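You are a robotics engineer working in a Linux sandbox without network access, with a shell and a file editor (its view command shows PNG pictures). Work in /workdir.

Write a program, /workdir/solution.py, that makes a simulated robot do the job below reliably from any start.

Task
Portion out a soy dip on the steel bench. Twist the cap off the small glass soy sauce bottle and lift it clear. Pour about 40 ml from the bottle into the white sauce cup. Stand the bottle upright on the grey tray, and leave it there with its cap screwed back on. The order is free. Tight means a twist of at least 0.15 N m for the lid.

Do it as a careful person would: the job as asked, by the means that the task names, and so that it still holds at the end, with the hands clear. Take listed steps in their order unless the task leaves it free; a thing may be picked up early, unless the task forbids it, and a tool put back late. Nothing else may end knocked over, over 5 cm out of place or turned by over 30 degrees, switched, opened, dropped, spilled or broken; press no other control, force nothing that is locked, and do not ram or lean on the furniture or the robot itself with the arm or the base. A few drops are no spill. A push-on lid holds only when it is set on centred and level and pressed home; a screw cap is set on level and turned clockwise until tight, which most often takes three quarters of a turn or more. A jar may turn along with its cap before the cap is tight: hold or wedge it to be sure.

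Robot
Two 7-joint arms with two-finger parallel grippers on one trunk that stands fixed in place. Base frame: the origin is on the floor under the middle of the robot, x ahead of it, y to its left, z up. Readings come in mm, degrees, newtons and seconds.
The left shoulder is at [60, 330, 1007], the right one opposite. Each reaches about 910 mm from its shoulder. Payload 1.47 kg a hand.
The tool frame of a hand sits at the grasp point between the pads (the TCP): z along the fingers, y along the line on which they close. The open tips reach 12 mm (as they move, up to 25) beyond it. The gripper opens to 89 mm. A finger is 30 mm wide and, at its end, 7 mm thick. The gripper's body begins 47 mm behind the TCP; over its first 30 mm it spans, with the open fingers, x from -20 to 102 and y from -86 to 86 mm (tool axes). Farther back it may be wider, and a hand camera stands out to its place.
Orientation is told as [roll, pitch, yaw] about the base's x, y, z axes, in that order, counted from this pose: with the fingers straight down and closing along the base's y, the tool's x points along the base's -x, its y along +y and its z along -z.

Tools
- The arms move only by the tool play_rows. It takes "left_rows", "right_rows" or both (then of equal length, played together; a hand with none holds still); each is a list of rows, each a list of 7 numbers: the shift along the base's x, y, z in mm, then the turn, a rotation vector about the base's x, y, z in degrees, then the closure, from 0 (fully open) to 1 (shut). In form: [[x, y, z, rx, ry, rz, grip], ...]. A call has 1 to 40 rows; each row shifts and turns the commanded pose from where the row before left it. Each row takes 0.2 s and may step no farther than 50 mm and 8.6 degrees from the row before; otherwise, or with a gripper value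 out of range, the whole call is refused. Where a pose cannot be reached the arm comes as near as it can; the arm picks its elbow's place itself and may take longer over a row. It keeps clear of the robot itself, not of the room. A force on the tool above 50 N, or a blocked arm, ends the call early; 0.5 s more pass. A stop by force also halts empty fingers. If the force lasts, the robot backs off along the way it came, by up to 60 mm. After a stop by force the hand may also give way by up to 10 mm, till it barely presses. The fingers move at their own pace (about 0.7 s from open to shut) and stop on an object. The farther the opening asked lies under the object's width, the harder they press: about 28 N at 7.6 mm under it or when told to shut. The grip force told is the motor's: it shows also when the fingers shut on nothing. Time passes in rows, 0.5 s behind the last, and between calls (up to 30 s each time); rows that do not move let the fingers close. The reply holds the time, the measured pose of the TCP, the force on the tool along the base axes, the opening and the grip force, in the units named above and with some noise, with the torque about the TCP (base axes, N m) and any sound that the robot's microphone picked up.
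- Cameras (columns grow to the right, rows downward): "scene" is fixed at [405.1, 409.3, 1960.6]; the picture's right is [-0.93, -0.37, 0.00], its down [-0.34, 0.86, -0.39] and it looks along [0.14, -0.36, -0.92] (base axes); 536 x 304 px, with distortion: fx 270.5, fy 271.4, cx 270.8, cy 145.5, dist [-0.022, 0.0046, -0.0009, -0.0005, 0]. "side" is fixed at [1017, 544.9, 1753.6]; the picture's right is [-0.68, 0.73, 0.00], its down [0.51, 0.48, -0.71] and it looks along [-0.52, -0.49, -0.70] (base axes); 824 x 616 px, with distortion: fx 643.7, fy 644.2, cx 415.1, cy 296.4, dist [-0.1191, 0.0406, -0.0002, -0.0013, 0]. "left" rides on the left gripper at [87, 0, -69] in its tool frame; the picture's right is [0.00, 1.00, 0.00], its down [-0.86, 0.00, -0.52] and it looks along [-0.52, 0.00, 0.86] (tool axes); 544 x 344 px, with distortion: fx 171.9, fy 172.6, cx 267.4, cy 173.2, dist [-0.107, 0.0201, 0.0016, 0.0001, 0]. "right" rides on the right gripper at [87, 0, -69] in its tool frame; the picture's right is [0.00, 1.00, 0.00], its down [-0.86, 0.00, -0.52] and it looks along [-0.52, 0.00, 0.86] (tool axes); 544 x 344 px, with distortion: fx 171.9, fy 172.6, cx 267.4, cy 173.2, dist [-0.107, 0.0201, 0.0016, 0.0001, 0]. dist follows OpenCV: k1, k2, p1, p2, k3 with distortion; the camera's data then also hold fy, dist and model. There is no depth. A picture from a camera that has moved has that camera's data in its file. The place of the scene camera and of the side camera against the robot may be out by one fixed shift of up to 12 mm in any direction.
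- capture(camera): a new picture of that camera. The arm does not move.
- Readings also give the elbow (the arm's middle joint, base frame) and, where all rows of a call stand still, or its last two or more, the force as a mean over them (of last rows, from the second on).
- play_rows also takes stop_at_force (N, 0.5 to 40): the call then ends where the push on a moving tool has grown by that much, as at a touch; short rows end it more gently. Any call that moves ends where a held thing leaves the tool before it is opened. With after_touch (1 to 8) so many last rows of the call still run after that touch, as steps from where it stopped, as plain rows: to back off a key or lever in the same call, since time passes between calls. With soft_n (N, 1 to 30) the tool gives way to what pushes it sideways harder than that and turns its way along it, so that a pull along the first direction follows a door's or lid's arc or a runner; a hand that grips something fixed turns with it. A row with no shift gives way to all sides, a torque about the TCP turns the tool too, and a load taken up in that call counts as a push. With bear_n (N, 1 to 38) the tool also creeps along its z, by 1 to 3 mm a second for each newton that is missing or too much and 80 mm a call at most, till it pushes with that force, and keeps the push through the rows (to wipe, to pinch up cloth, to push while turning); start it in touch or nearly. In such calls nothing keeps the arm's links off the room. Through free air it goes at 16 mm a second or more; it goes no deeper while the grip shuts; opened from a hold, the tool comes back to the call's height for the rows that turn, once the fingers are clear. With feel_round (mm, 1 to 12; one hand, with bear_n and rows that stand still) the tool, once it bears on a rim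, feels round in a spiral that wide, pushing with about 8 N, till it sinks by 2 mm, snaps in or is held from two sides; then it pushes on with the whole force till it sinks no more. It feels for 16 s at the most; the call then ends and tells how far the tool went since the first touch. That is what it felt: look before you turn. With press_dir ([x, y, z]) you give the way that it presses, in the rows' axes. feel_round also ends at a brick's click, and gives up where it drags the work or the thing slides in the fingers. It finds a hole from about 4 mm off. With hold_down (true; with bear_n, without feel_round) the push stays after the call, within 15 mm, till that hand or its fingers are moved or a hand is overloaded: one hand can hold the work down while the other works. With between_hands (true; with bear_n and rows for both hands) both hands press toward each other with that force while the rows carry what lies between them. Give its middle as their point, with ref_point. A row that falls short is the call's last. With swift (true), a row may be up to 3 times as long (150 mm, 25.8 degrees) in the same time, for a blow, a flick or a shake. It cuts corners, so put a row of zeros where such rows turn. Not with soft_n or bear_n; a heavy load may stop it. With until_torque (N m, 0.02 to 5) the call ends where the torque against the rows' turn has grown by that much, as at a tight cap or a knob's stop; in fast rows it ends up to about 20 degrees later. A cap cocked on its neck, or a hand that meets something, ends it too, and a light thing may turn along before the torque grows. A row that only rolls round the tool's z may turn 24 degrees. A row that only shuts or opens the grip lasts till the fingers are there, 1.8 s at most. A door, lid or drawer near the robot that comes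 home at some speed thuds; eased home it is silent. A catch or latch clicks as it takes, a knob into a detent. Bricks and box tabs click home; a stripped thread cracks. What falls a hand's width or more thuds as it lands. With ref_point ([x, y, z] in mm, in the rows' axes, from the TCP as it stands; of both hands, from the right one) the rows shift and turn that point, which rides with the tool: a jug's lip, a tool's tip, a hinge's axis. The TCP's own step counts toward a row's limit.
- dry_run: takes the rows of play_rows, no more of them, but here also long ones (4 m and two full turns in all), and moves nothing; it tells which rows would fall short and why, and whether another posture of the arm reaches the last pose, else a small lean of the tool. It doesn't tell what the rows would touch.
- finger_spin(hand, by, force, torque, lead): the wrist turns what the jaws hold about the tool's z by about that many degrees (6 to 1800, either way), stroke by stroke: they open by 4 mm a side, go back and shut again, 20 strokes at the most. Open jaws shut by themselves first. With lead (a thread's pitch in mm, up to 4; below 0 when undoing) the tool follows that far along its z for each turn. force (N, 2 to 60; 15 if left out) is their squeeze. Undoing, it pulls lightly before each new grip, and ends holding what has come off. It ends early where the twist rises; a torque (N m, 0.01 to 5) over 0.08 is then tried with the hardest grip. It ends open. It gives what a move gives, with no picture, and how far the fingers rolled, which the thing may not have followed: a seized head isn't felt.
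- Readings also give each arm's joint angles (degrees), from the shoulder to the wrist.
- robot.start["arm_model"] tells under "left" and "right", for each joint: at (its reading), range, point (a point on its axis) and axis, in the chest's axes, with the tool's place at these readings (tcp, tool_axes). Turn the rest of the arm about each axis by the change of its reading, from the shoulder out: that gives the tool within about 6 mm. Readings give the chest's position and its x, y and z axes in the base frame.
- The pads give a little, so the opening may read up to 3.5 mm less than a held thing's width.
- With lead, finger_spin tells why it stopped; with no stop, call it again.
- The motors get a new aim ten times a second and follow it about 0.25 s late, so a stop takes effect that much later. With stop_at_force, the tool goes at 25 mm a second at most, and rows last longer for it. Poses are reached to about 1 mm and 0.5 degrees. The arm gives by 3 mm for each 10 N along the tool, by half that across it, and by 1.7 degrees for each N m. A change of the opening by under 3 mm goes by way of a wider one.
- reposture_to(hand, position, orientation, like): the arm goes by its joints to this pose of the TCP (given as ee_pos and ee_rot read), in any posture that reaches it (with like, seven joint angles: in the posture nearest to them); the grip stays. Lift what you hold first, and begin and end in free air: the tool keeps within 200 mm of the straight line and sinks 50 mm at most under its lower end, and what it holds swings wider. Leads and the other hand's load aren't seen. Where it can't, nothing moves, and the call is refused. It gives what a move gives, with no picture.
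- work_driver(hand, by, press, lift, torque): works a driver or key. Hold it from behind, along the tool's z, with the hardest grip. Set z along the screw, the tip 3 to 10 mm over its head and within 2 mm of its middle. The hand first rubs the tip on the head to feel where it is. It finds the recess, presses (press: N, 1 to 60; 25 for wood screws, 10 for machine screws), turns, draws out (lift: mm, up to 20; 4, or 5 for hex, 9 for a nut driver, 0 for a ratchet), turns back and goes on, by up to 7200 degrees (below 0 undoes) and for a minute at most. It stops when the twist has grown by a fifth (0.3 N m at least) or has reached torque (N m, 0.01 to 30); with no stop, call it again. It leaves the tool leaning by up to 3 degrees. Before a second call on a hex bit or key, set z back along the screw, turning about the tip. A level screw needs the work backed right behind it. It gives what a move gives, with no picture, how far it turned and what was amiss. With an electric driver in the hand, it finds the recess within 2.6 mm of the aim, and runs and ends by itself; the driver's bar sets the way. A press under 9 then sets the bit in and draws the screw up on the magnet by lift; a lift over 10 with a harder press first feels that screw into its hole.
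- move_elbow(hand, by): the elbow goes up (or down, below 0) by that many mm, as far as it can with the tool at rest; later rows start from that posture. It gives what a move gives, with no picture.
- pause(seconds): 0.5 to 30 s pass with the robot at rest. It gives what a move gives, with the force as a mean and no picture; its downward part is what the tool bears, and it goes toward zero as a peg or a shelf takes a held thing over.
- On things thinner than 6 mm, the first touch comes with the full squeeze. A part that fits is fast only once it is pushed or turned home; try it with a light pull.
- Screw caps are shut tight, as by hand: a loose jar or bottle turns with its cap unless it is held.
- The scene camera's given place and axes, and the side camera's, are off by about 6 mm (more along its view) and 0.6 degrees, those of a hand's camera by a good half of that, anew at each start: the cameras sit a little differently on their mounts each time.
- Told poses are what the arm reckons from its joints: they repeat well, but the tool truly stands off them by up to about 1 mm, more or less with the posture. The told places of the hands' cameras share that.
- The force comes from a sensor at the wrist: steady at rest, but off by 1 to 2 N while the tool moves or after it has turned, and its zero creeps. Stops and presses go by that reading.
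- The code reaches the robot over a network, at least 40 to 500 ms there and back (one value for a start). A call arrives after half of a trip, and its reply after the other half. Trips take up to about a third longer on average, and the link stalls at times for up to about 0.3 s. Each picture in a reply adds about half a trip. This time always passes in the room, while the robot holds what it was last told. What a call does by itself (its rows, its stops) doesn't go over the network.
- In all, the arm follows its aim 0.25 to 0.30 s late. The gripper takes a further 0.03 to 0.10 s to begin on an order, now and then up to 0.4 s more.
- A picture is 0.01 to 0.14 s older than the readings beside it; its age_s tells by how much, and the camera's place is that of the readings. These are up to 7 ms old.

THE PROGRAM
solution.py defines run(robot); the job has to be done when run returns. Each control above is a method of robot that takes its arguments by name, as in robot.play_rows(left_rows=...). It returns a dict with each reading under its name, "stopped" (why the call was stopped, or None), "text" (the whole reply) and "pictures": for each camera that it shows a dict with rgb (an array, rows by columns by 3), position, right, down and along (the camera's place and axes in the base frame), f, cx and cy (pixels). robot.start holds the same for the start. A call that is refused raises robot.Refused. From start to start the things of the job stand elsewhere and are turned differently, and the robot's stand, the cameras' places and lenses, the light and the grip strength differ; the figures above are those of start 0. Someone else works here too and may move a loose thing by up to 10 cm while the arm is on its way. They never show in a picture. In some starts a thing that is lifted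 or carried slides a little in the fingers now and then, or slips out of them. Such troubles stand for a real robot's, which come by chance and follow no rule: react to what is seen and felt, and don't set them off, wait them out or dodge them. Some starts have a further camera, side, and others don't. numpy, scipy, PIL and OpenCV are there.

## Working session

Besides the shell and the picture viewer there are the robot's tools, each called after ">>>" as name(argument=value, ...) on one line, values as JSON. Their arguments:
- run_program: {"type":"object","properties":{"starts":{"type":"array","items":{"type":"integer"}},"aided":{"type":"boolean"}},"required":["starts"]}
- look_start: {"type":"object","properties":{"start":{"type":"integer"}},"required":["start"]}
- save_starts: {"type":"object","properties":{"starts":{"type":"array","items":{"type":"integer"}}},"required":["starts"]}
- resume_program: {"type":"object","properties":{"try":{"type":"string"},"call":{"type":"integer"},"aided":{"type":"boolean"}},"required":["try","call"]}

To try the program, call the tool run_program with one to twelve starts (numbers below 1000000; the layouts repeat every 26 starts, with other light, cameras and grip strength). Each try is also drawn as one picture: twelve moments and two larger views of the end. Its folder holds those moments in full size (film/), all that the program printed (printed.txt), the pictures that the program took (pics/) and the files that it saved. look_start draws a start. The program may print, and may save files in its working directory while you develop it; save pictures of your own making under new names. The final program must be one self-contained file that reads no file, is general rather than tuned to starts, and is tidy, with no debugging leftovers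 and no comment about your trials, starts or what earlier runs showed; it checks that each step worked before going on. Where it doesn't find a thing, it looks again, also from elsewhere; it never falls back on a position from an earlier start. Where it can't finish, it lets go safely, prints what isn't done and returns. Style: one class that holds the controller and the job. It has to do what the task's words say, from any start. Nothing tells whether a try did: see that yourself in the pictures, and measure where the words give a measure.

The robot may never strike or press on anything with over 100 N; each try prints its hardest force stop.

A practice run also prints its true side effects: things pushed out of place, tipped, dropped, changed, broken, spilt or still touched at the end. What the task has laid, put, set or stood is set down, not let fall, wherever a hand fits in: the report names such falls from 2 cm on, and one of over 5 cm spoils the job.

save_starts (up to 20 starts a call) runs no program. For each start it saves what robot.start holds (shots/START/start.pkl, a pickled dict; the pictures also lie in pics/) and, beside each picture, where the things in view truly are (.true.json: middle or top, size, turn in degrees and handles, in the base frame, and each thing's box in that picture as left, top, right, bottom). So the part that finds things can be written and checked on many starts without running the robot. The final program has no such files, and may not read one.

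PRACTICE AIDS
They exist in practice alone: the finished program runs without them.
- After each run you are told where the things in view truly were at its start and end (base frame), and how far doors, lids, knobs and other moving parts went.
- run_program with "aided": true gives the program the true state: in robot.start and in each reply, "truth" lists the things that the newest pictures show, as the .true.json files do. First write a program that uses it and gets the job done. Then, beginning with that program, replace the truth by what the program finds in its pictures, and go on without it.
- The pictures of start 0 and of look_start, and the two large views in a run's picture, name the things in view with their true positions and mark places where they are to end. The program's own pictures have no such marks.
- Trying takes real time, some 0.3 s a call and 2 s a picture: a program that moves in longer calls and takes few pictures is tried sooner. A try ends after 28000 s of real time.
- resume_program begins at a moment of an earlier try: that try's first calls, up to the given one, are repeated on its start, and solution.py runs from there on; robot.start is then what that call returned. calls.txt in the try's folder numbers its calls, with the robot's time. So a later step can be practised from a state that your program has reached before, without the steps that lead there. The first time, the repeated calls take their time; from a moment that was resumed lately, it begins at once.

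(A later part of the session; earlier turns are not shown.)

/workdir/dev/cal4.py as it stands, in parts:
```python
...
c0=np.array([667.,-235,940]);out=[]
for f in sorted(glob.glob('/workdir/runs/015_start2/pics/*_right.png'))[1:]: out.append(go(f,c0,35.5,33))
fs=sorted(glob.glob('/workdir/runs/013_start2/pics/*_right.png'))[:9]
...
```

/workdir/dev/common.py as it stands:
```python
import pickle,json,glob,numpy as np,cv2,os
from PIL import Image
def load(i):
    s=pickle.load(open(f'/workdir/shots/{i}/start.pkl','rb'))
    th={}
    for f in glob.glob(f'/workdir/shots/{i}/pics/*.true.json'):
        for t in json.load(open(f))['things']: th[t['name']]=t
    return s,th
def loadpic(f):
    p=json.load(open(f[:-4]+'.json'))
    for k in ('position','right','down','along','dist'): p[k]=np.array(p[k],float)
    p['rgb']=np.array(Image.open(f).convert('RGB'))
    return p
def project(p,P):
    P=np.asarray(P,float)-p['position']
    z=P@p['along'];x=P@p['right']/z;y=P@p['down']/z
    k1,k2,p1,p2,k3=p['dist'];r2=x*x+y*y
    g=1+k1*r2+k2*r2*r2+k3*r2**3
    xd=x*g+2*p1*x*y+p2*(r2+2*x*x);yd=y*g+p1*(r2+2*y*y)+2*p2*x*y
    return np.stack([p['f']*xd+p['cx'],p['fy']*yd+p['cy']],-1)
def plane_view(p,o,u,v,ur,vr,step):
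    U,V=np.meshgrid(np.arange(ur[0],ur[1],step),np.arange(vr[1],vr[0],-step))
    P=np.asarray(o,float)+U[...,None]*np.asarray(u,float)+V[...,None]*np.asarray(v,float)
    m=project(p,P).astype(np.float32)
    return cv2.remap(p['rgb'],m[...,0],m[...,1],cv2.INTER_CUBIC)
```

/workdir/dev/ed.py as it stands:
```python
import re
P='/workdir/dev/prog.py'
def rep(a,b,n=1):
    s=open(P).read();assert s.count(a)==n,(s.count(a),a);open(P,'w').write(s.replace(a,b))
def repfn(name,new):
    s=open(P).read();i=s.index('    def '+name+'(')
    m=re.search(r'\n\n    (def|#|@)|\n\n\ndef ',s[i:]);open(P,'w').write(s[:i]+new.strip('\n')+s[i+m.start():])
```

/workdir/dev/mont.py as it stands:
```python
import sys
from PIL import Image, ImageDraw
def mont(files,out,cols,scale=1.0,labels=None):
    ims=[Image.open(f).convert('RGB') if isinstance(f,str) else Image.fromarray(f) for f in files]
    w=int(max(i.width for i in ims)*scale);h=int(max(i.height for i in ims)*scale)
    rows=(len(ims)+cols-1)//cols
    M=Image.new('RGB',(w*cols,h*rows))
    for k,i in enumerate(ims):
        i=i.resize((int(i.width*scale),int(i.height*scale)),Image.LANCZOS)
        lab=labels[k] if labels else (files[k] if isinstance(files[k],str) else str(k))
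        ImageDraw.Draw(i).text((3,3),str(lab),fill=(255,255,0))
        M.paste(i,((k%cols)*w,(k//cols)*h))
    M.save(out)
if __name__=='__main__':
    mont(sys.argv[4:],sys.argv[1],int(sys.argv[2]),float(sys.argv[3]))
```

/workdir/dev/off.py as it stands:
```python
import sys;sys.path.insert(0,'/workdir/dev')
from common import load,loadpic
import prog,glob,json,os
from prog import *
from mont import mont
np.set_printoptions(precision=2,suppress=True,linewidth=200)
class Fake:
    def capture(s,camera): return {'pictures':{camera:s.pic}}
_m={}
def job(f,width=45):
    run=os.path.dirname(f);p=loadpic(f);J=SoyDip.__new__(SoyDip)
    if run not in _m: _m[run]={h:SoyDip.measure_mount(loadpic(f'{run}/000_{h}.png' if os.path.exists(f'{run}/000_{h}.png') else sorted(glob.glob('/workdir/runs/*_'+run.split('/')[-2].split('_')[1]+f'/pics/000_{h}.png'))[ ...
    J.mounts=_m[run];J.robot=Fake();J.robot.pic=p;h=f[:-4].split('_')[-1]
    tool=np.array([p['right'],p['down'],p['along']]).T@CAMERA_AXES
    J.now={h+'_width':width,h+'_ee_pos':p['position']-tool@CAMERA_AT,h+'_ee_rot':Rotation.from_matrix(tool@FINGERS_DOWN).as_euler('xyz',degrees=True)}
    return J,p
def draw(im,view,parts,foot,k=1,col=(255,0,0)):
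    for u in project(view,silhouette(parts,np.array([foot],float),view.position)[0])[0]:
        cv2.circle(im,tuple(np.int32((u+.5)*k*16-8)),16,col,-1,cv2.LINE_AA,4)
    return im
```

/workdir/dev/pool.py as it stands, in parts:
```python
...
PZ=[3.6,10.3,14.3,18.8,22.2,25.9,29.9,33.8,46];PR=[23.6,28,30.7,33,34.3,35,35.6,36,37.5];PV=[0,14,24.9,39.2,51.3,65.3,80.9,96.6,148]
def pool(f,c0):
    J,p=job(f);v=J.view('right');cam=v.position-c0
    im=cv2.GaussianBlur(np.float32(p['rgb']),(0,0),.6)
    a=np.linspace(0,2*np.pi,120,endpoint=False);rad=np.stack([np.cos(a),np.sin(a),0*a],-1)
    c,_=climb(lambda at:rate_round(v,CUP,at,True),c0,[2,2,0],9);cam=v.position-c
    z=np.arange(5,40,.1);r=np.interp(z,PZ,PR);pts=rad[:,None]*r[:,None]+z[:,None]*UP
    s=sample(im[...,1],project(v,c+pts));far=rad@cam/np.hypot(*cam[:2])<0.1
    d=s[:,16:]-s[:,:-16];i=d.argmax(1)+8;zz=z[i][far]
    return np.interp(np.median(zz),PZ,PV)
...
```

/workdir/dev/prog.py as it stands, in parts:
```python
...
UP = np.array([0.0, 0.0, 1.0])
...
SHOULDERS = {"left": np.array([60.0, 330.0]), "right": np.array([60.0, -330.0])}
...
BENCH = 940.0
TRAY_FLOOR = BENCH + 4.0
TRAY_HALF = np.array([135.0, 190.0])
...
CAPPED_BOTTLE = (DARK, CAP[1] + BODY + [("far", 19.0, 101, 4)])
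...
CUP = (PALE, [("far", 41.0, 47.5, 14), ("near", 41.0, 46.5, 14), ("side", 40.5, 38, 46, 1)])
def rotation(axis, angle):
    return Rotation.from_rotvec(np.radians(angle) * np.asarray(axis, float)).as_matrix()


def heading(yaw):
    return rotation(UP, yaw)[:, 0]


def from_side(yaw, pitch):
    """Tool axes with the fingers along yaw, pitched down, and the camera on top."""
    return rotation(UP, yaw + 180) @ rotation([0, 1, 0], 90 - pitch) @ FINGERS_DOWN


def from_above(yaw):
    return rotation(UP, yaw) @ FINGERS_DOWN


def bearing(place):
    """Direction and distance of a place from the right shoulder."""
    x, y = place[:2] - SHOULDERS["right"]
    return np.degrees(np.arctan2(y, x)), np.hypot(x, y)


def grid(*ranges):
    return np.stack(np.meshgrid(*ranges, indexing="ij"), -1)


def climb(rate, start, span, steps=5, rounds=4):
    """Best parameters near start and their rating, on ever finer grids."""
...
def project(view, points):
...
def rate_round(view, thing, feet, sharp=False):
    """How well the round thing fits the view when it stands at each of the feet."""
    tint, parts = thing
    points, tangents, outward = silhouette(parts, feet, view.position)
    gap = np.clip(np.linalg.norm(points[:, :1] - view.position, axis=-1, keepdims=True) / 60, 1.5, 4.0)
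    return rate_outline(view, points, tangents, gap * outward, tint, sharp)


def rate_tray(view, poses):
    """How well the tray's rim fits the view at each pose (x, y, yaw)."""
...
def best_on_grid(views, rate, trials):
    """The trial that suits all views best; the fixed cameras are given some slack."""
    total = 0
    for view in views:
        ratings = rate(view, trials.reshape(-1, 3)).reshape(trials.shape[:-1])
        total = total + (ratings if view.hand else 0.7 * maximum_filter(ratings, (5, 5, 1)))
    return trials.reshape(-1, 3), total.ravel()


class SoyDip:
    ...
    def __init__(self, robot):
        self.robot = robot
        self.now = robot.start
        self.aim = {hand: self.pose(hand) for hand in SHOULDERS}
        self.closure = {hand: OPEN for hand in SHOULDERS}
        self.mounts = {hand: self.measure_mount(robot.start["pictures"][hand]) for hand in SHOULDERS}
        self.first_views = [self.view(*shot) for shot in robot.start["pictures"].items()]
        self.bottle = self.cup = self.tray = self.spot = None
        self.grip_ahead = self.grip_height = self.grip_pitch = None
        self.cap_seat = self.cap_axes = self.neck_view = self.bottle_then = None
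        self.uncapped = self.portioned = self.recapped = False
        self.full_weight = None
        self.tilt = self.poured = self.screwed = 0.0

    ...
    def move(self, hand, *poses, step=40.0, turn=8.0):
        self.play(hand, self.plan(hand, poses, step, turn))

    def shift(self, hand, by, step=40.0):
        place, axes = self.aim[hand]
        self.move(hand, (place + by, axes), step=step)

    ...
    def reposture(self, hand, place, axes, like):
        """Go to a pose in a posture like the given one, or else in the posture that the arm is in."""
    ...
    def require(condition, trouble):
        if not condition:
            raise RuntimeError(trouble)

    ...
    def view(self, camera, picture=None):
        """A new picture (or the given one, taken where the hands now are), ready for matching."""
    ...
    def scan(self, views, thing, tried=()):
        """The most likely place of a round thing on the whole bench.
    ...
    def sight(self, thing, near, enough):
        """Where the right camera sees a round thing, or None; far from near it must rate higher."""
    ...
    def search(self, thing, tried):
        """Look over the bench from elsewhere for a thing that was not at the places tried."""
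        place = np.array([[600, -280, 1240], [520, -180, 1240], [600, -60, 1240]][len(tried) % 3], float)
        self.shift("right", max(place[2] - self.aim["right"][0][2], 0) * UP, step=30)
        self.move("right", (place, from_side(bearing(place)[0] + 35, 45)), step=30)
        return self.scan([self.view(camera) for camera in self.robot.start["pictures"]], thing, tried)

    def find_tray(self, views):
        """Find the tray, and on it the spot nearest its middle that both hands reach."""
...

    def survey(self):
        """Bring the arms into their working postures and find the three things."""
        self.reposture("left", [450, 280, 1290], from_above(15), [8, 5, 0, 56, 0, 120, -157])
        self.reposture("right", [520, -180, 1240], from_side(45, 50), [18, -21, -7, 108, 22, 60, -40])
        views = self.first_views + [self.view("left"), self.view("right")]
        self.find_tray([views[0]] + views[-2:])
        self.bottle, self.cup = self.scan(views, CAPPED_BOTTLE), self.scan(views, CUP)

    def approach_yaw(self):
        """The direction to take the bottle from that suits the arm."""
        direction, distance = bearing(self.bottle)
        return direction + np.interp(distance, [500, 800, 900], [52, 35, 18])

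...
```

>>> run_program(starts=[40,41,42,43,44,45,46,47,48,49,50,51])

```text
start 40: the program ran to its end; ended at 224 s after 151 calls; force stops 0; side effects: none; picture: runs/021_start40/film.png
truly, at the start (base frame, mm): soy sauce bottle middle [775.0, -42.0, 1031.0], turned -27.0 degrees; sauce cup middle [609.0, -117.0, 964.0], turned 171.0 degrees; service tray middle [676.0, 302.0, 950.0], turned -90.0 degrees; lid middle [775.0, -42.0, 1117.0], turned -27.0 degrees
truly, at the end (base frame, mm): soy sauce bottle middle [610.0, 300.0, 1035.0], turned -17.0 degrees; sauce cup middle [609.0, -117.0, 964.0], turned 171.0 degrees; service tray middle [676.0, 302.0, 950.0], turned -90.0 degrees; lid middle [610.0, 300.0, 1121.0], turned 38.0 degrees; dish lid middle [875.0, 270.0, 987.0], turned -92.0 degrees; firm tofu block middle [875.0, 270.0, 957.0], turned -92.0 degrees; long dish middle [875.0, 270.0, 958.0], turned -92.0 degrees
truly, parts that move: kitchen scale tare button slides from 0 (shut) to 2 (open) mm: -0 at the start, -0 to -0 on the way, -0 at the end
Done: about 41 ml poured; the bottle stands capped on the tray.

start 41: the program ran to its end; ended at 184 s after 160 calls; force stops 0; side effects: none; picture: runs/021_start41/film.png
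truly, at the start (base frame, mm): soy sauce bottle middle [579.0, -127.0, 1031.0], turned 16.0 degrees; sauce cup middle [679.0, -205.0, 964.0], turned -105.0 degrees; service tray middle [641.0, 307.0, 950.0], turned 92.0 degrees; lid middle [579.0, -127.0, 1117.0], turned 16.0 degrees
truly, at the end (base frame, mm): soy sauce bottle middle [608.0, 289.0, 1035.0], turned 23.0 degrees; sauce cup middle [679.0, -205.0, 964.0], turned -105.0 degrees; service tray middle [641.0, 307.0, 950.0], turned 92.0 degrees; lid middle [608.0, 289.0, 1121.0], turned 75.0 degrees; dish lid middle [875.0, 220.0, 987.0], turned -92.0 degrees; firm tofu block middle [875.0, 220.0, 957.0], turned -92.0 degrees; long dish middle [875.0, 220.0, 958.0], turned -92.0 degrees
Trouble: the bottle slipped.
Done: about 39 ml poured; the bottle stands capped on the tray.

start 42: the program ran to its end; ended at 189 s after 154 calls; force stops 0; side effects: none; picture: runs/021_start42/film.png
truly, at the start (base frame, mm): soy sauce bottle middle [747.0, -45.0, 1031.0], turned 65.0 degrees; sauce cup middle [605.0, -439.0, 964.0], turned -74.0 degrees; service tray middle [676.0, 252.0, 950.0], turned -90.0 degrees
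truly, at the end (base frame, mm): soy sauce bottle middle [611.0, 280.0, 1035.0], turned 72.0 degrees; sauce cup middle [605.0, -439.0, 964.0], turned -74.0 degrees; service tray middle [676.0, 252.0, 950.0], turned -90.0 degrees; lid middle [611.0, 280.0, 1121.0], turned 127.0 degrees; dish lid middle [875.0, 220.0, 987.0], turned -92.0 degrees; firm tofu block middle [875.0, 220.0, 957.0], turned -92.0 degrees; long dish middle [875.0, 220.0, 958.0], turned -92.0 degrees
truly, parts that move: kitchen scale tare button slides from 0 (shut) to 2 (open) mm: -0 at the start, -0 to -0 on the way, -0 at the end
Done: about 38 ml poured; the bottle stands capped on the tray.

start 43: the program ran to its end; ended at 173 s after 152 calls; force stops 0; side effects: none; picture: runs/021_start43/film.png
truly, at the start (base frame, mm): soy sauce bottle middle [577.0, -74.0, 1031.0], turned 151.0 degrees; sauce cup middle [719.0, -124.0, 964.0], turned -120.0 degrees; service tray middle [646.0, 330.0, 950.0], turned 81.0 degrees; lid middle [577.0, -74.0, 1117.0], turned 151.0 degrees
truly, at the end (base frame, mm): soy sauce bottle middle [612.0, 298.0, 1035.0], turned 145.0 degrees; sauce cup middle [719.0, -124.0, 964.0], turned -120.0 degrees; service tray middle [646.0, 330.0, 950.0], turned 81.0 degrees; lid middle [612.0, 298.0, 1121.0], turned -160.0 degrees; dish lid middle [875.0, 270.0, 987.0], turned -92.0 degrees; firm tofu block middle [875.0, 270.0, 957.0], turned -92.0 degrees; long dish middle [875.0, 270.0, 958.0], turned -92.0 degrees
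Done: about 39 ml poured; the bottle stands capped on the tray.

start 44: the program ran to its end; ended at 222 s after 150 calls; force stops 0; side effects: none; picture: runs/021_start44/film.png
truly, at the start (base frame, mm): soy sauce bottle middle [744.0, -222.0, 1031.0], turned -123.0 degrees; sauce cup middle [570.0, -40.0, 964.0], turned -116.0 degrees; service tray middle [671.0, 281.0, 950.0], turned -90.0 degrees; lid middle [744.0, -222.0, 1117.0], turned -123.0 degrees
truly, at the end (base frame, mm): soy sauce bottle middle [610.0, 281.0, 1035.0], turned -105.0 degrees; sauce cup middle [570.0, -40.0, 964.0], turned -116.0 degrees; service tray middle [671.0, 281.0, 950.0], turned -90.0 degrees; lid middle [610.0, 281.0, 1121.0], turned -49.0 degrees; dish lid middle [875.0, 220.0, 987.0], turned -92.0 degrees; firm tofu block middle [875.0, 220.0, 957.0], turned -92.0 degrees; long dish middle [875.0, 220.0, 958.0], turned -92.0 degrees
Done: about 43 ml poured; the bottle stands capped on the tray.

start 45: the program ran to its end; ended at 198 s after 160 calls; force stops 0; side effects: none; picture: runs/021_start45/film.png
truly, at the start (base frame, mm): soy sauce bottle middle [604.0, -15.0, 1031.0], turned -28.0 degrees; sauce cup middle [637.0, -207.0, 964.0], turned -23.0 degrees; service tray middle [676.0, 302.0, 950.0], turned -90.0 degrees; lid middle [604.0, -15.0, 1117.0], turned -28.0 degrees
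truly, at the end (base frame, mm): soy sauce bottle middle [614.0, 306.0, 1035.0], turned -37.0 degrees; sauce cup middle [637.0, -207.0, 964.0], turned -23.0 degrees; service tray middle [676.0, 302.0, 950.0], turned -90.0 degrees; lid middle [614.0, 306.0, 1121.0], turned 18.0 degrees; dish lid middle [875.0, 270.0, 987.0], turned -92.0 degrees; firm tofu block middle [875.0, 270.0, 957.0], turned -92.0 degrees; long dish middle [875.0, 270.0, 958.0], turned -92.0 degrees
Done: about 39 ml poured; the bottle stands capped on the tray.

start 46: the program ran to its end; ended at 156 s after 144 calls; force stops 0; side effects: none; picture: runs/021_start46/film.png
truly, at the start (base frame, mm): soy sauce bottle middle [546.0, -194.0, 1031.0], turned 57.0 degrees; sauce cup middle [775.0, -95.0, 964.0], turned 173.0 degrees; service tray middle [658.0, 297.0, 950.0], turned -87.0 degrees; lid middle [546.0, -194.0, 1117.0], turned 57.0 degrees
truly, at the end (base frame, mm): soy sauce bottle middle [613.0, 291.0, 1035.0], turned 53.0 degrees; sauce cup middle [775.0, -95.0, 964.0], turned 173.0 degrees; service tray middle [658.0, 297.0, 950.0], turned -87.0 degrees; lid middle [613.0, 291.0, 1121.0], turned 111.0 degrees; dish lid middle [875.0, 270.0, 987.0], turned -92.0 degrees; firm tofu block middle [875.0, 270.0, 957.0], turned -92.0 degrees; long dish middle [875.0, 270.0, 958.0], turned -92.0 degrees
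Done: about 36 ml poured; the bottle stands capped on the tray.

start 47: the program ran to its end; ended at 174 s after 151 calls; force stops 0; side effects: none; picture: runs/021_start47/film.png
truly, at the start (base frame, mm): soy sauce bottle middle [572.0, -25.0, 1031.0], turned 154.0 degrees; sauce cup middle [649.0, -454.0, 964.0], turned 162.0 degrees; service tray middle [644.0, 271.0, 950.0], turned 90.0 degrees; lid middle [572.0, -25.0, 1117.0], turned 154.0 degrees
truly, at the end (base frame, mm): soy sauce bottle middle [609.0, 282.0, 1035.0], turned 144.0 degrees; sauce cup middle [649.0, -454.0, 964.0], turned 162.0 degrees; service tray middle [644.0, 271.0, 950.0], turned 90.0 degrees; lid middle [609.0, 282.0, 1121.0], turned -161.0 degrees; dish lid middle [875.0, 220.0, 987.0], turned -92.0 degrees; firm tofu block middle [875.0, 220.0, 957.0], turned -92.0 degrees; long dish middle [875.0, 220.0, 958.0], turned -92.0 degrees
Done: about 39 ml poured; the bottle stands capped on the tray.

start 48: the program ran to its end; ended at 183 s after 152 calls; force stops 0; side effects: none; picture: runs/021_start48/film.png
truly, at the start (base frame, mm): soy sauce bottle middle [571.0, 33.0, 1031.0], turned -167.0 degrees; sauce cup middle [694.0, -289.0, 964.0], turned -103.0 degrees; service tray middle [676.0, 352.0, 950.0], turned -90.0 degrees; lid middle [571.0, 33.0, 1117.0], turned -167.0 degrees
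truly, at the end (base frame, mm): soy sauce bottle middle [605.0, 290.0, 1035.0], turned 174.0 degrees; sauce cup middle [694.0, -289.0, 964.0], turned -103.0 degrees; service tray middle [676.0, 352.0, 950.0], turned -90.0 degrees; lid middle [605.0, 290.0, 1121.0], turned -132.0 degrees; dish lid middle [875.0, 320.0, 987.0], turned -92.0 degrees; firm tofu block middle [875.0, 320.0, 957.0], turned -92.0 degrees; long dish middle [875.0, 320.0, 958.0], turned -92.0 degrees; tongs middle [880.0, -35.0, 955.0], turned -87.0 degrees
Done: about 45 ml poured; the bottle stands capped on the tray.

start 49: the program ran to its end; ended at 178 s after 151 calls; force stops 0; side effects: none; picture: runs/021_start49/film.png
truly, at the start (base frame, mm): soy sauce bottle middle [803.0, -203.0, 1031.0], turned -24.0 degrees; sauce cup middle [589.0, -124.0, 964.0], turned -64.0 degrees; service tray middle [676.0, 302.0, 950.0], turned -90.0 degrees
truly, at the end (base frame, mm): soy sauce bottle middle [608.0, 297.0, 1035.0], turned -5.0 degrees; sauce cup middle [589.0, -124.0, 964.0], turned -64.0 degrees; service tray middle [676.0, 302.0, 950.0], turned -90.0 degrees; lid middle [608.0, 298.0, 1121.0], turned 50.0 degrees; dish lid middle [875.0, 270.0, 987.0], turned -92.0 degrees; firm tofu block middle [875.0, 270.0, 957.0], turned -92.0 degrees; long dish middle [875.0, 270.0, 958.0], turned -92.0 degrees
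truly, parts that move: ultraviolet cabinet start key slides from 0 (shut) to 3 (open) mm: -0 at the start, -0 to -0 on the way, -0 at the end
Done: about 42 ml poured; the bottle stands capped on the tray.

start 50: the program ran to its end; ended at 185 s after 152 calls; force stops 0; side effects: none; picture: runs/021_start50/film.png
truly, at the start (base frame, mm): soy sauce bottle middle [722.0, 56.0, 1031.0], turned -66.0 degrees; sauce cup middle [570.0, 34.0, 964.0], turned 71.0 degrees; service tray middle [676.0, 302.0, 950.0], turned -90.0 degrees; lid middle [722.0, 56.0, 1117.0], turned -66.0 degrees
truly, at the end (base frame, mm): soy sauce bottle middle [609.0, 301.0, 1035.0], turned -66.0 degrees; sauce cup middle [570.0, 34.0, 964.0], turned 71.0 degrees; service tray middle [676.0, 302.0, 950.0], turned -90.0 degrees; lid middle [609.0, 301.0, 1121.0], turned -10.0 degrees; dish lid middle [875.0, 270.0, 987.0], turned -92.0 degrees; firm tofu block middle [875.0, 270.0, 957.0], turned -92.0 degrees; long dish middle [875.0, 270.0, 958.0], turned -92.0 degrees
truly, parts that move: kitchen scale tare button slides from 0 (shut) to 2 (open) mm: -0 at the start, -0 to -0 on the way, -0 at the end
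Done: about 40 ml poured; the bottle stands capped on the tray.

start 51: the program ran to its end; ended at 177 s after 147 calls; force stops 0; side effects: none; picture: runs/021_start51/film.png
truly, at the start (base frame, mm): soy sauce bottle middle [653.0, -130.0, 1031.0], turned 51.0 degrees; sauce cup middle [749.0, -124.0, 964.0], turned 177.0 degrees; service tray middle [650.0, 403.0, 950.0], turned 86.0 degrees; lid middle [653.0, -130.0, 1117.0], turned 51.0 degrees
truly, at the end (base frame, mm): soy sauce bottle middle [608.0, 300.0, 1035.0], turned 54.0 degrees; sauce cup middle [749.0, -124.0, 964.0], turned 177.0 degrees; service tray middle [650.0, 403.0, 950.0], turned 86.0 degrees; lid middle [608.0, 300.0, 1121.0], turned 110.0 degrees; dish lid middle [875.0, 270.0, 987.0], turned -92.0 degrees; firm tofu block middle [875.0, 270.0, 957.0], turned -92.0 degrees; long dish middle [875.0, 270.0, 958.0], turned -92.0 degrees
Done: about 36 ml poured; the bottle stands capped on the tray.
```

```bash
cd /workdir; cat > dev/pool2.py <<'E'
from pool import *
ims=[]
for d in sys.argv[1:]:
    d=os.path.abspath(d);n=int(d.split('start')[-1]);F=[]
    for f in sorted(glob.glob(d+'/pics/*_right.png')):
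        j=json.load(open(f[:-4]+'.json'))
        if 0.4<abs(j['right'][2])<0.68: F.append(f)
    f=F[-1];J,p=job(f);v=J.view('right');P,X=v.hand
    c=J.sight(CUP,np.r_[(P+80*X[:,1])[:2],940],0.3);ml=pool(f,c);print(n,'%.0f'%ml,end='; ')
    u=project(v,np.array([c+30*UP]))[0];im=cv2.resize(cv2.getRectSubPix(np.ascontiguousarray(p['rgb']),(130,130),(float(u[0]),float(u[1]))),(195,195))
    cv2.putText(im,'%d: %.0f ml'%(n,ml),(4,16),0,.55,(255,0,0),2);ims.append(im)
while len(ims)%6: ims.append(ims[0]*0)
cv2.imwrite('/workdir/v/pools.png',np.vstack([np.hstack(ims[i:i+6]) for i in range(0,len(ims),6)])[...,::-1])
E
python3 dev/pool2.py runs/021*; for d in runs/021*; do [ -f $d/pics/000_side.png ] || echo -n "noside $d "; done
```

```text
40 43; 41 41; 42 45; 43 40; 44 41; 45 44; 46 36; 47 45; 48 43; 49 38; 50 31; 51 35; 
```

View /workdir/v/pools.png

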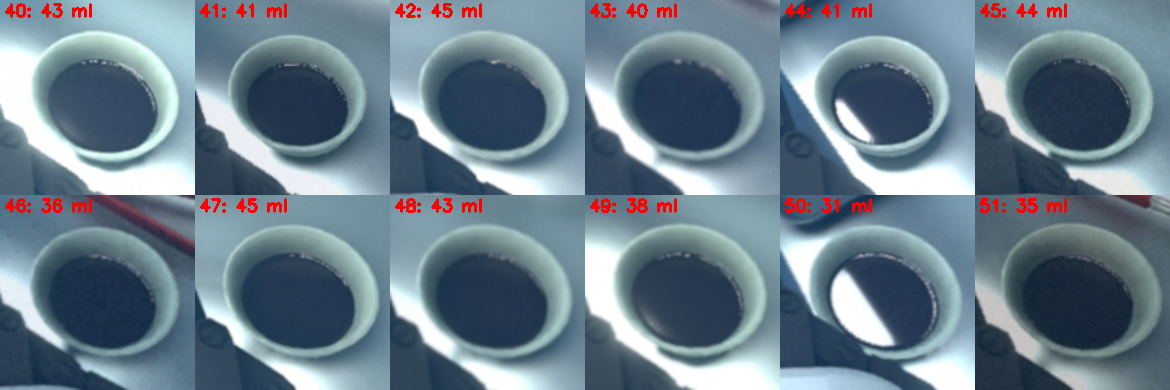

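View /workdir/runs/021_start41/film.png

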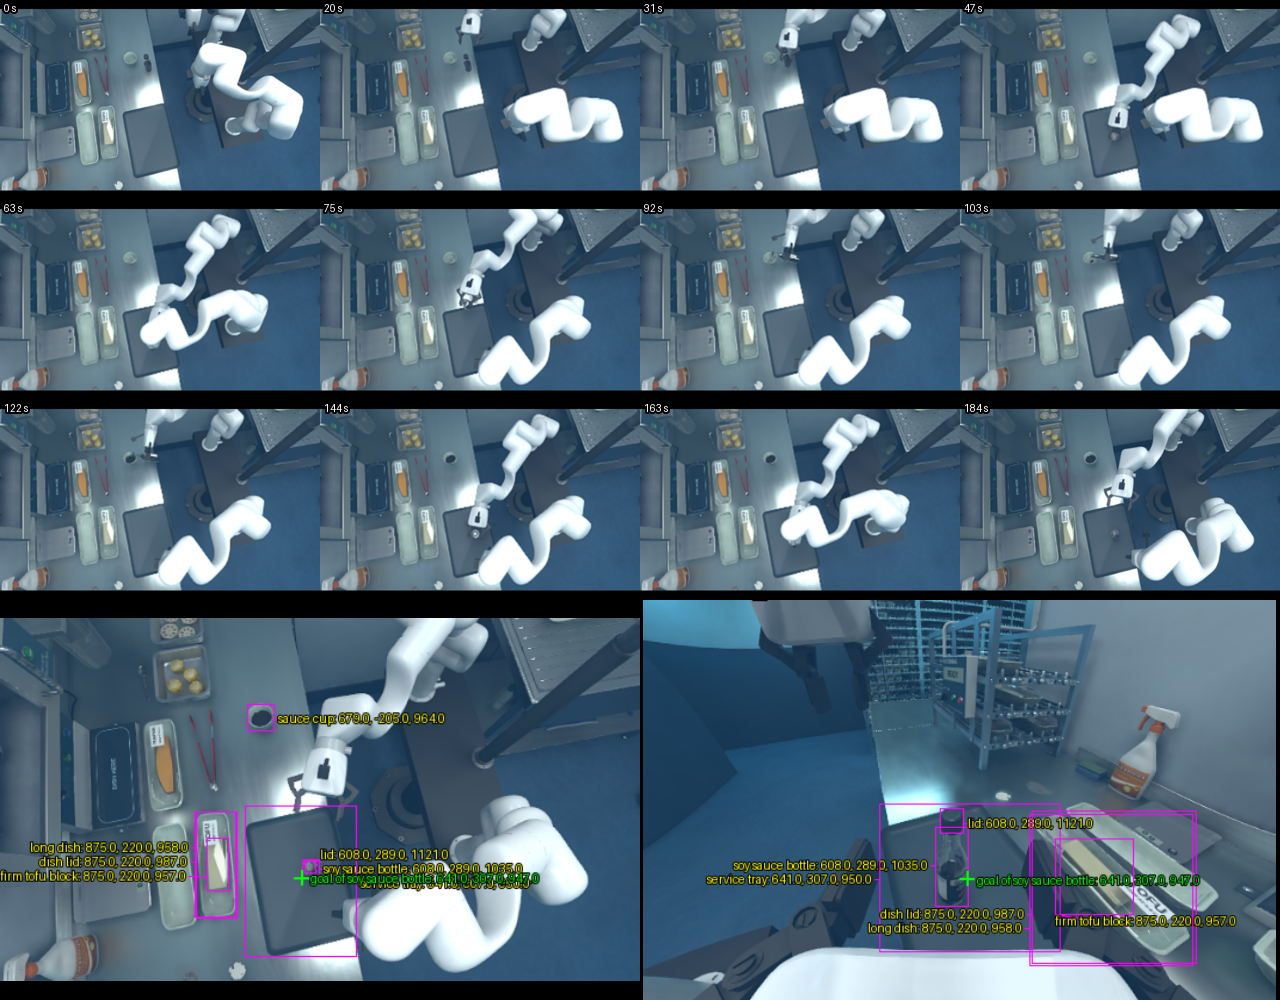

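```bash
cd /workdir && sed -i 's/zz=z\[i\]\[far\]/zz=z[i][far\&(s[:,20:110].max(1)<170)]/' dev/pool.py && python3 dev/pool2.py runs/021* runs/020_start33; echo; cat > dev/scan3.py <<'E'
from off import *
import multiprocessing as mp
def truth(n):
    T={}
    for f in glob.glob('/workdir/shots/%d/pics/*.true.json'%(n%26))+glob.glob('/workdir/shots/%d/*.true.json'%(n%26)):
        j=json.load(open(f));j=j if isinstance(j,list) else j.get('things',j)
        for t in j: T[t['name']]=np.array(t.get('centre',t.get('middle',[0,0,0])),float)
    return T
def one(d):
    T=truth(int(d.split('start')[-1]));A=sorted(glob.glob(d+'/pics/*.png'));fs=[f for f in A[:6] if 'side' not in f];fs.sort(key=lambda f:'scene' not in f)
    vs=[job(f,89)[0].view(f[:-4].split('_')[-1]) for f in fs];o=[]
    for n,th in(('soy sauce bottle',CAPPED_BOTTLE),('sauce cup',CUP)):
        feet,r=best_on_grid(vs,lambda view,f:rate_round(view,th,f),grid(np.arange(480,920,7.),np.arange(-600,420,7.),[BENCH]));dd=np.linalg.norm(feet[:,:2]-T[n][:2],axis=1)
        o+=[r[dd<20].max()-r[dd>45].max(),dd[np.argmax(r)]]
    feet,r=best_on_grid([vs[0]]+vs[-2:],rate_tray,grid(np.arange(500,800,10.),np.arange(100,600,10.),np.arange(-20,21,4.)));dd=np.linalg.norm(feet[:,:2]-T['service tray'][:2],axis=1)
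    o+=[r[dd<20].max()-r[dd>45].max(),dd[np.argmax(r)],r.max(),0]
    return d[-11:],len(fs),o
with mp.Pool(2) as p: R=p.map(one,sorted(glob.glob('/workdir/runs/01[6-9]*')+glob.glob('/workdir/runs/02*')))
for j in(0,2,4,6): print([(r[0],r[1],round(float(r[2][j]),2),int(r[2][j+1])) for r in sorted(R,key=lambda r:r[2][j])[:6]],max(r[2][j+1] for r in R))
E
python3 dev/scan3.py; python3 -c "
import pickle;print(list(pickle.load(open('/workdir/shots/3/start.pkl','rb'))['pictures']))"
```

```text
40 43; 41 41; 42 45; 43 40; 44 39; 45 44; 46 36; 47 45; 48 43; 49 38; 50 29; 51 35; 33 34; 
[('016_start11', 5, 1.25, 4), ('020_start31', 5, 1.29, 6), ('/016_start5', 5, 1.31, 12), ('021_start44', 5, 1.32, 5), ('021_start40', 5, 1.37, 9), ('021_start49', 5, 1.43, 2)] 12.649110640673518
[('021_start42', 5, -0.17, 267), ('017_start21', 5, 0.17, 1), ('019_start21', 5, 0.18, 1), ('016_start16', 5, 0.31, 6), ('021_start47', 5, 0.47, 1), ('018_start27', 5, 0.6, 4)] 267.52383071420013
[('/016_start9', 5, 0.54, 6), ('/017_start9', 5, 0.55, 6), ('018_start27', 5, 0.6, 7), ('019_start27', 5, 0.65, 7), ('017_start21', 5, 0.75, 6), ('019_start21', 5, 0.76, 6)] 11.045361017187261
[('018_start36', 5, 1.81, 0), ('019_start36', 5, 1.82, 0), ('016_start10', 5, 1.9, 0), ('018_start27', 5, 1.93, 0), ('017_start10', 5, 1.94, 0), ('019_start27', 5, 1.96, 0)] 0
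['scene', 'right', 'left', 'side']
```

```bash
cd /workdir && cat > dev/pool3.py <<'E'
from pool import *
ims=[]
for d in sys.argv[1:]:
    d=os.path.abspath(d);F=[f for f in sorted(glob.glob(d+'/pics/*_right.png')) if 0.4<abs(json.load(open(f[:-4]+'.json'))['right'][2])<0.68]
    f=F[-1];J,p=job(f);v=J.view('right');P,X=v.hand
    c=J.sight(CUP,np.r_[(P+80*X[:,1])[:2],940],0.3);c,_=climb(lambda at:rate_round(v,CUP,at,True),c,[2,2,0],9)
    c1=job(F[0])[0].sight(CUP,c,0.3);print(c,c1,pool(f,c1))
    u=np.round(project(v,np.array([c+30*UP]))[0]).astype(int)-55;im=cv2.resize(np.ascontiguousarray(p['rgb'][u[1]:u[1]+110,u[0]:u[0]+120]),None,fx=4,fy=4,interpolation=cv2.INTER_CUBIC)
    a=np.linspace(0,6.283,24,endpoint=False);rad=np.stack([np.cos(a),np.sin(a),0*a],-1)
    for r,z,col in[(41,47.5,(255,255,0))]+[(np.interp(m,PV,PR),np.interp(m,PV,PZ),k) for m,k in((30,(255,0,0)),(40,(0,255,0)))]:
        for q in project(v,c+r*rad+z*UP): cv2.circle(im,tuple(np.int32(((q-u+.5)*4-.5)*16)),20,col,-1,cv2.LINE_AA,4)
    ims.append(im)
cv2.imwrite('/workdir/v/pools3.png',np.hstack(ims)[...,::-1])
E
python3 dev/pool3.py runs/021_start50 runs/021_start43 runs/021_start51
```

```text
[571.68  34.57 940.  ] [571.39  34.75 940.  ] 29.348888888888766
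[ 719.22 -123.32  940.  ] [ 719.33 -123.16  940.  ] 40.44558823529393
[ 749.78 -123.83  940.  ] [ 749.86 -123.47  940.  ] 35.38666666666653
```

View /workdir/v/pools3.png

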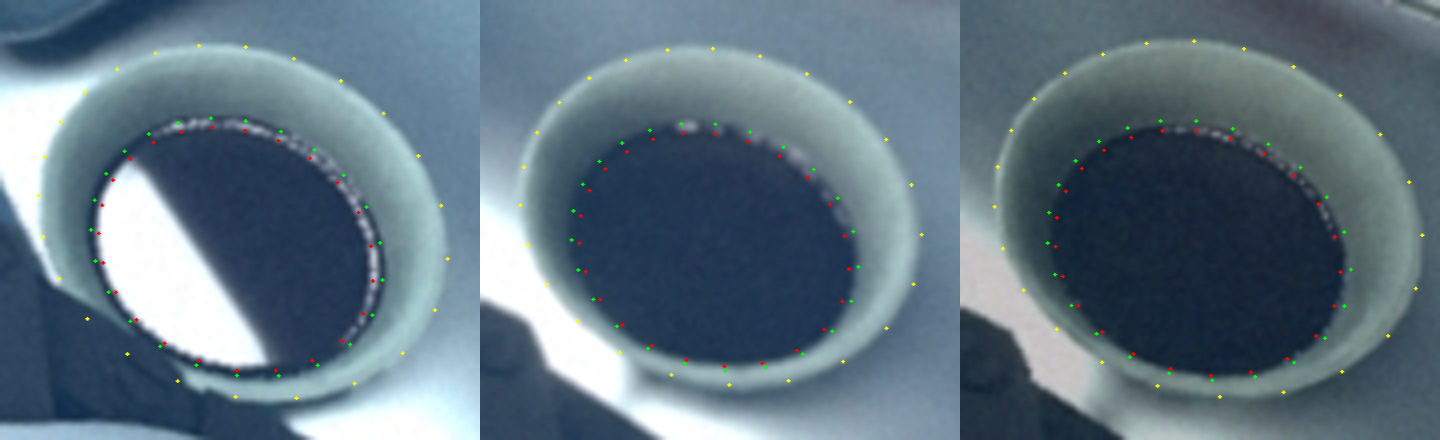

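```bash
cd /workdir && cat > /tmp/e6.py <<'E'
import sys;sys.path.insert(0,'/workdir/dev')
from ed import *
rep('''def grid(*ranges):''','''def lookout(number):
    """One of the poses from which the right camera overlooks the middle, right or left of the bench."""
    direction, distance = ((18, 484), (-9, 484), (27, 600))[number % 3]
    return np.r_[SHOULDERS["right"], BENCH + 300] + distance * heading(direction), from_side(direction + 27, 50)


def grid(*ranges):''')
rep('''        place = np.array([[600, -280, 1240], [520, -180, 1240], [600, -60, 1240]][len(tried) % 3], float)
''','''        place, axes = lookout(len(tried) - 1)
''')
rep('''self.move("right", (place, from_side(bearing(place)[0] + 35, 45)), step=30)''','''self.move("right", (place, axes), step=30)''')
repfn('survey','''
    def survey(self):
        """Bring the arms into their working postures and find the three things."""
        self.reposture("left", [450, 280, 1290], from_above(15), [8, 5, 0, 56, 0, 120, -157])
        self.reposture("right", *lookout(0), [18, -21, -7, 108, 22, 60, -40])
        views = [self.view("left"), self.view("right")]
        self.find_tray([self.first_views["scene"]] + views)
        self.move("right", lookout(1))
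        views += [self.view("right"), *self.first_views.values()]
        self.move("right", lookout(0))
        self.bottle, self.cup = self.scan(views, CAPPED_BOTTLE), self.scan(views, CUP)
''')
rep('''        self.first_views = [self.view(*shot) for shot in robot.start["pictures"].items()]
''','''        self.first_views = {name: self.view(name, shot) for name, shot in robot.start["pictures"].items()}
''')
E
python3 /tmp/e6.py; awk 'length>113' dev/prog.py; cat >> dev/inject.py <<'E'
    spy.start['pictures'].pop('side',None)
E
cat > dev/faults.py <<'E'
FAULTS={21:[('nudge','survey',1,'cup',[90,40,0])],6:[('nudge','survey',1,'cup',[80,60,0])],12:[('nudge','survey',1,'cup',[60,350,0])]}
E
cat dev/prog.py dev/wrap.py dev/inject.py dev/faults.py > solution.py; python3 -c "import solution"; sed -n '/def find_tray/,/def see_hold/p' dev/prog.py
```

```text
    def find_tray(self, views):
        """Find the tray, and on it the spot nearest its middle that both hands reach."""
        trials = grid(np.arange(500, 800, 10.0), np.arange(100, 600, 10.0), np.arange(-20, 21, 4.0))
        if self.tray is not None:
            place, rating = climb(lambda at: sum(rate_tray(view, at) for view in views), self.tray, [10, 10, 2])
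            if rating > 0.4 * len(views):
                return
        poses, ratings = best_on_grid(views, rate_tray, trials)
        self.require(ratings.max() > 0.2 * len(views), "the tray is not to be seen")
        self.tray = poses[np.argmax(ratings)]
        x, y = TRAY_HALF - 50
        offsets = grid(np.linspace(-x, x, 35), np.linspace(-y, y, 57), [0]).reshape(-1, 3)
        spots = np.r_[self.tray[:2], TRAY_FLOOR] + offsets @ rotation(UP, self.tray[2]).T
        strain = sum(np.maximum(np.linalg.norm(spots[:, :2] - SHOULDERS[hand], axis=1) - reach, 0)
                     for hand, reach in (("left", 552), ("right", 840)))
        self.spot = spots[np.argmin(strain / 20 + np.sum((offsets[:, :2] / [x, y]) ** 2, axis=1))]

    def see_hold(self):
```

```bash
cd /workdir && cat > /tmp/e7.py <<'E'
import sys;sys.path.insert(0,'/workdir/dev')
from ed import *
repfn('find_tray','''
    def find_tray(self, views):
        """Find the tray anew unless the views show it where it was; if in doubt, look from higher up."""
        if self.tray is not None:
            _, rating = climb(lambda at: sum(rate_tray(view, at) for view in views), self.tray, [10, 10, 2])
            if rating > 0.4 * len(views):
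                return
        trials = grid(np.arange(500, 800, 10.0), np.arange(100, 600, 10.0), np.arange(-20, 21, 4.0))
        poses, ratings = best_on_grid(views, rate_tray, trials)
        if ratings.max() < 0.4 * len(views):
            self.shift("left", [-60, 0, 60])
            views = [self.view("left"), self.view("scene")]
            poses, ratings = best_on_grid(views, rate_tray, trials)
        self.require(ratings.max() > 0.2 * len(views), "the tray is not to be seen")
        self.tray = poses[np.argmax(ratings)]
        self.spot = self.choose_spot()

    def choose_spot(self):
        """The place on the tray nearest its middle that both hands reach."""
        x, y = TRAY_HALF - 50
        offsets = grid(np.linspace(-x, x, 35), np.linspace(-y, y, 57), [0]).reshape(-1, 3)
        spots = np.r_[self.tray[:2], TRAY_FLOOR] + offsets @ rotation(UP, self.tray[2]).T
        strain = sum(np.maximum(np.linalg.norm(spots[:, :2] - SHOULDERS[hand], axis=1) - reach, 0)
                     for hand, reach in (("left", 552), ("right", 840)))
        return spots[np.argmin(strain / 20 + np.sum((offsets[:, :2] / [x, y]) ** 2, axis=1))]
''')
E
python3 /tmp/e7.py; sed -i 's/\btrials\b/guesses/g; s/The trial that suits all views best; the fixed cameras are given some slack./The guesses and how well each suits all views; the fixed cameras are given some slack./; s/\bbest_on_grid\b/rate_grid/g' dev/prog.py; awk 'length>114' dev/prog.py; cat dev/prog.py dev/wrap.py dev/inject.py dev/faults.py > solution.py; python3 -c "import solution"
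```

```text
(no output)
```

>>> run_program(starts=[42,47,27,32,38,16], aided=true)

```text
start 42: the program ran to its end; ended at 193 s after 157 calls; force stops 0; side effects: none; picture: runs/022_start42/film.png
truly, at the start (base frame, mm): soy sauce bottle middle [747.0, -45.0, 1031.0], turned 65.0 degrees; sauce cup middle [605.0, -439.0, 964.0], turned -74.0 degrees; service tray middle [676.0, 252.0, 950.0], turned -90.0 degrees
truly, at the end (base frame, mm): soy sauce bottle middle [611.0, 277.0, 1035.0], turned 71.0 degrees; sauce cup middle [605.0, -439.0, 964.0], turned -74.0 degrees; service tray middle [676.0, 252.0, 950.0], turned -90.0 degrees; lid middle [611.0, 277.0, 1121.0], turned 126.0 degrees; dish lid middle [875.0, 220.0, 987.0], turned -92.0 degrees; firm tofu block middle [875.0, 220.0, 957.0], turned -92.0 degrees; long dish middle [875.0, 220.0, 958.0], turned -92.0 degrees
truly, parts that move: kitchen scale tare button slides from 0 (shut) to 2 (open) mm: -0 at the start, -0 to -0 on the way, -0 at the end
Done: about 37 ml poured; the bottle stands capped on the tray.

start 47: the program ran to its end; ended at 184 s after 162 calls; force stops 0; side effects: none; picture: runs/022_start47/film.png
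truly, at the start (base frame, mm): soy sauce bottle middle [572.0, -25.0, 1031.0], turned 154.0 degrees; sauce cup middle [649.0, -454.0, 964.0], turned 162.0 degrees; service tray middle [644.0, 271.0, 950.0], turned 90.0 degrees; lid middle [572.0, -25.0, 1117.0], turned 154.0 degrees
truly, at the end (base frame, mm): soy sauce bottle middle [606.0, 282.0, 1035.0], turned 144.0 degrees; sauce cup middle [649.0, -454.0, 964.0], turned 162.0 degrees; service tray middle [644.0, 271.0, 950.0], turned 90.0 degrees; lid middle [606.0, 282.0, 1121.0], turned -160.0 degrees; dish lid middle [875.0, 220.0, 987.0], turned -92.0 degrees; firm tofu block middle [875.0, 220.0, 957.0], turned -92.0 degrees; long dish middle [875.0, 220.0, 958.0], turned -92.0 degrees
fault ('nudge', 'survey', 1, 'cup', [90, 40, 0])
Done: about 42 ml poured; the bottle stands capped on the tray.

start 27: the program ran to its end; ended at 201 s after 170 calls; force stops 0; side effects: none; picture: runs/022_start27/film.png
truly, at the start (base frame, mm): soy sauce bottle middle [558.0, -10.0, 1031.0], turned -144.0 degrees; sauce cup middle [637.0, -120.0, 964.0], turned 153.0 degrees; service tray middle [575.0, 475.0, 950.0], turned -92.0 degrees; lid middle [558.0, -10.0, 1117.0], turned -144.0 degrees
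truly, at the end (base frame, mm): soy sauce bottle middle [544.0, 360.0, 1035.0], turned -150.0 degrees; sauce cup middle [637.0, -120.0, 964.0], turned 153.0 degrees; service tray middle [575.0, 475.0, 950.0], turned -92.0 degrees; lid middle [544.0, 360.0, 1121.0], turned -100.0 degrees; dish lid middle [825.0, 270.0, 987.0], turned -92.0 degrees; firm tofu block middle [825.0, 270.0, 957.0], turned -92.0 degrees; long dish middle [825.0, 270.0, 958.0], turned -92.0 degrees
Trouble: the bottle slipped.
Done: about 40 ml poured; the bottle stands capped on the tray.

start 32: the program ran to its end; ended at 181 s after 164 calls; force stops 0; side effects: none; picture: runs/022_start32/film.png
truly, at the start (base frame, mm): soy sauce bottle middle [612.0, -172.0, 1031.0], turned 39.0 degrees; sauce cup middle [698.0, -288.0, 964.0], turned 82.0 degrees; service tray middle [676.0, 302.0, 950.0], turned -90.0 degrees; lid middle [612.0, -172.0, 1117.0], turned 39.0 degrees
truly, at the end (base frame, mm): soy sauce bottle middle [609.0, 299.0, 1035.0], turned 46.0 degrees; sauce cup middle [698.0, -288.0, 964.0], turned 82.0 degrees; service tray middle [676.0, 302.0, 950.0], turned -90.0 degrees; lid middle [608.0, 299.0, 1121.0], turned 100.0 degrees; dish lid middle [875.0, 270.0, 987.0], turned -92.0 degrees; firm tofu block middle [875.0, 270.0, 957.0], turned -92.0 degrees; long dish middle [875.0, 270.0, 958.0], turned -92.0 degrees
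truly, parts that move: ultraviolet cabinet start key slides from 0 (shut) to 3 (open) mm: -0 at the start, -0 to -0 on the way, -0 at the end
fault ('nudge', 'survey', 1, 'cup', [80, 60, 0])
Done: about 39 ml poured; the bottle stands capped on the tray.

start 38: the program ran to its end; ended at 206 s after 167 calls; force stops 0; side effects: none; picture: runs/022_start38/film.png
truly, at the start (base frame, mm): soy sauce bottle middle [677.0, -83.0, 1031.0], turned -163.0 degrees; sauce cup middle [658.0, -344.0, 964.0], turned 145.0 degrees; service tray middle [662.0, 293.0, 950.0], turned 90.0 degrees; lid middle [677.0, -83.0, 1117.0], turned -163.0 degrees
truly, at the end (base frame, mm): soy sauce bottle middle [609.0, 289.0, 1035.0], turned -159.0 degrees; sauce cup middle [658.0, -344.0, 964.0], turned 145.0 degrees; service tray middle [662.0, 293.0, 950.0], turned 90.0 degrees; lid middle [609.0, 288.0, 1121.0], turned -105.0 degrees; dish lid middle [875.0, 220.0, 987.0], turned -92.0 degrees; firm tofu block middle [875.0, 220.0, 957.0], turned -92.0 degrees; long dish middle [875.0, 220.0, 958.0], turned -92.0 degrees
fault ('nudge', 'survey', 1, 'cup', [60, 350, 0])
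Done: about 39 ml poured; the bottle stands capped on the tray.

start 16: the program ran to its end; ended at 183 s after 155 calls; force stops 0; side effects: none; picture: runs/022_start16/film.png
truly, at the start (base frame, mm): soy sauce bottle middle [747.0, -45.0, 1031.0], turned 65.0 degrees; sauce cup middle [605.0, -439.0, 964.0], turned -74.0 degrees; service tray middle [676.0, 252.0, 950.0], turned -90.0 degrees; lid middle [747.0, -45.0, 1117.0], turned 65.0 degrees
truly, at the end (base frame, mm): soy sauce bottle middle [607.0, 278.0, 1035.0], turned 75.0 degrees; sauce cup middle [605.0, -439.0, 964.0], turned -74.0 degrees; service tray middle [676.0, 252.0, 950.0], turned -90.0 degrees; lid middle [607.0, 278.0, 1121.0], turned 123.0 degrees; dish lid middle [875.0, 220.0, 987.0], turned -92.0 degrees; firm tofu block middle [875.0, 220.0, 957.0], turned -92.0 degrees; long dish middle [875.0, 220.0, 958.0], turned -92.0 degrees
Done: about 38 ml poured; the bottle stands capped on the tray.
```

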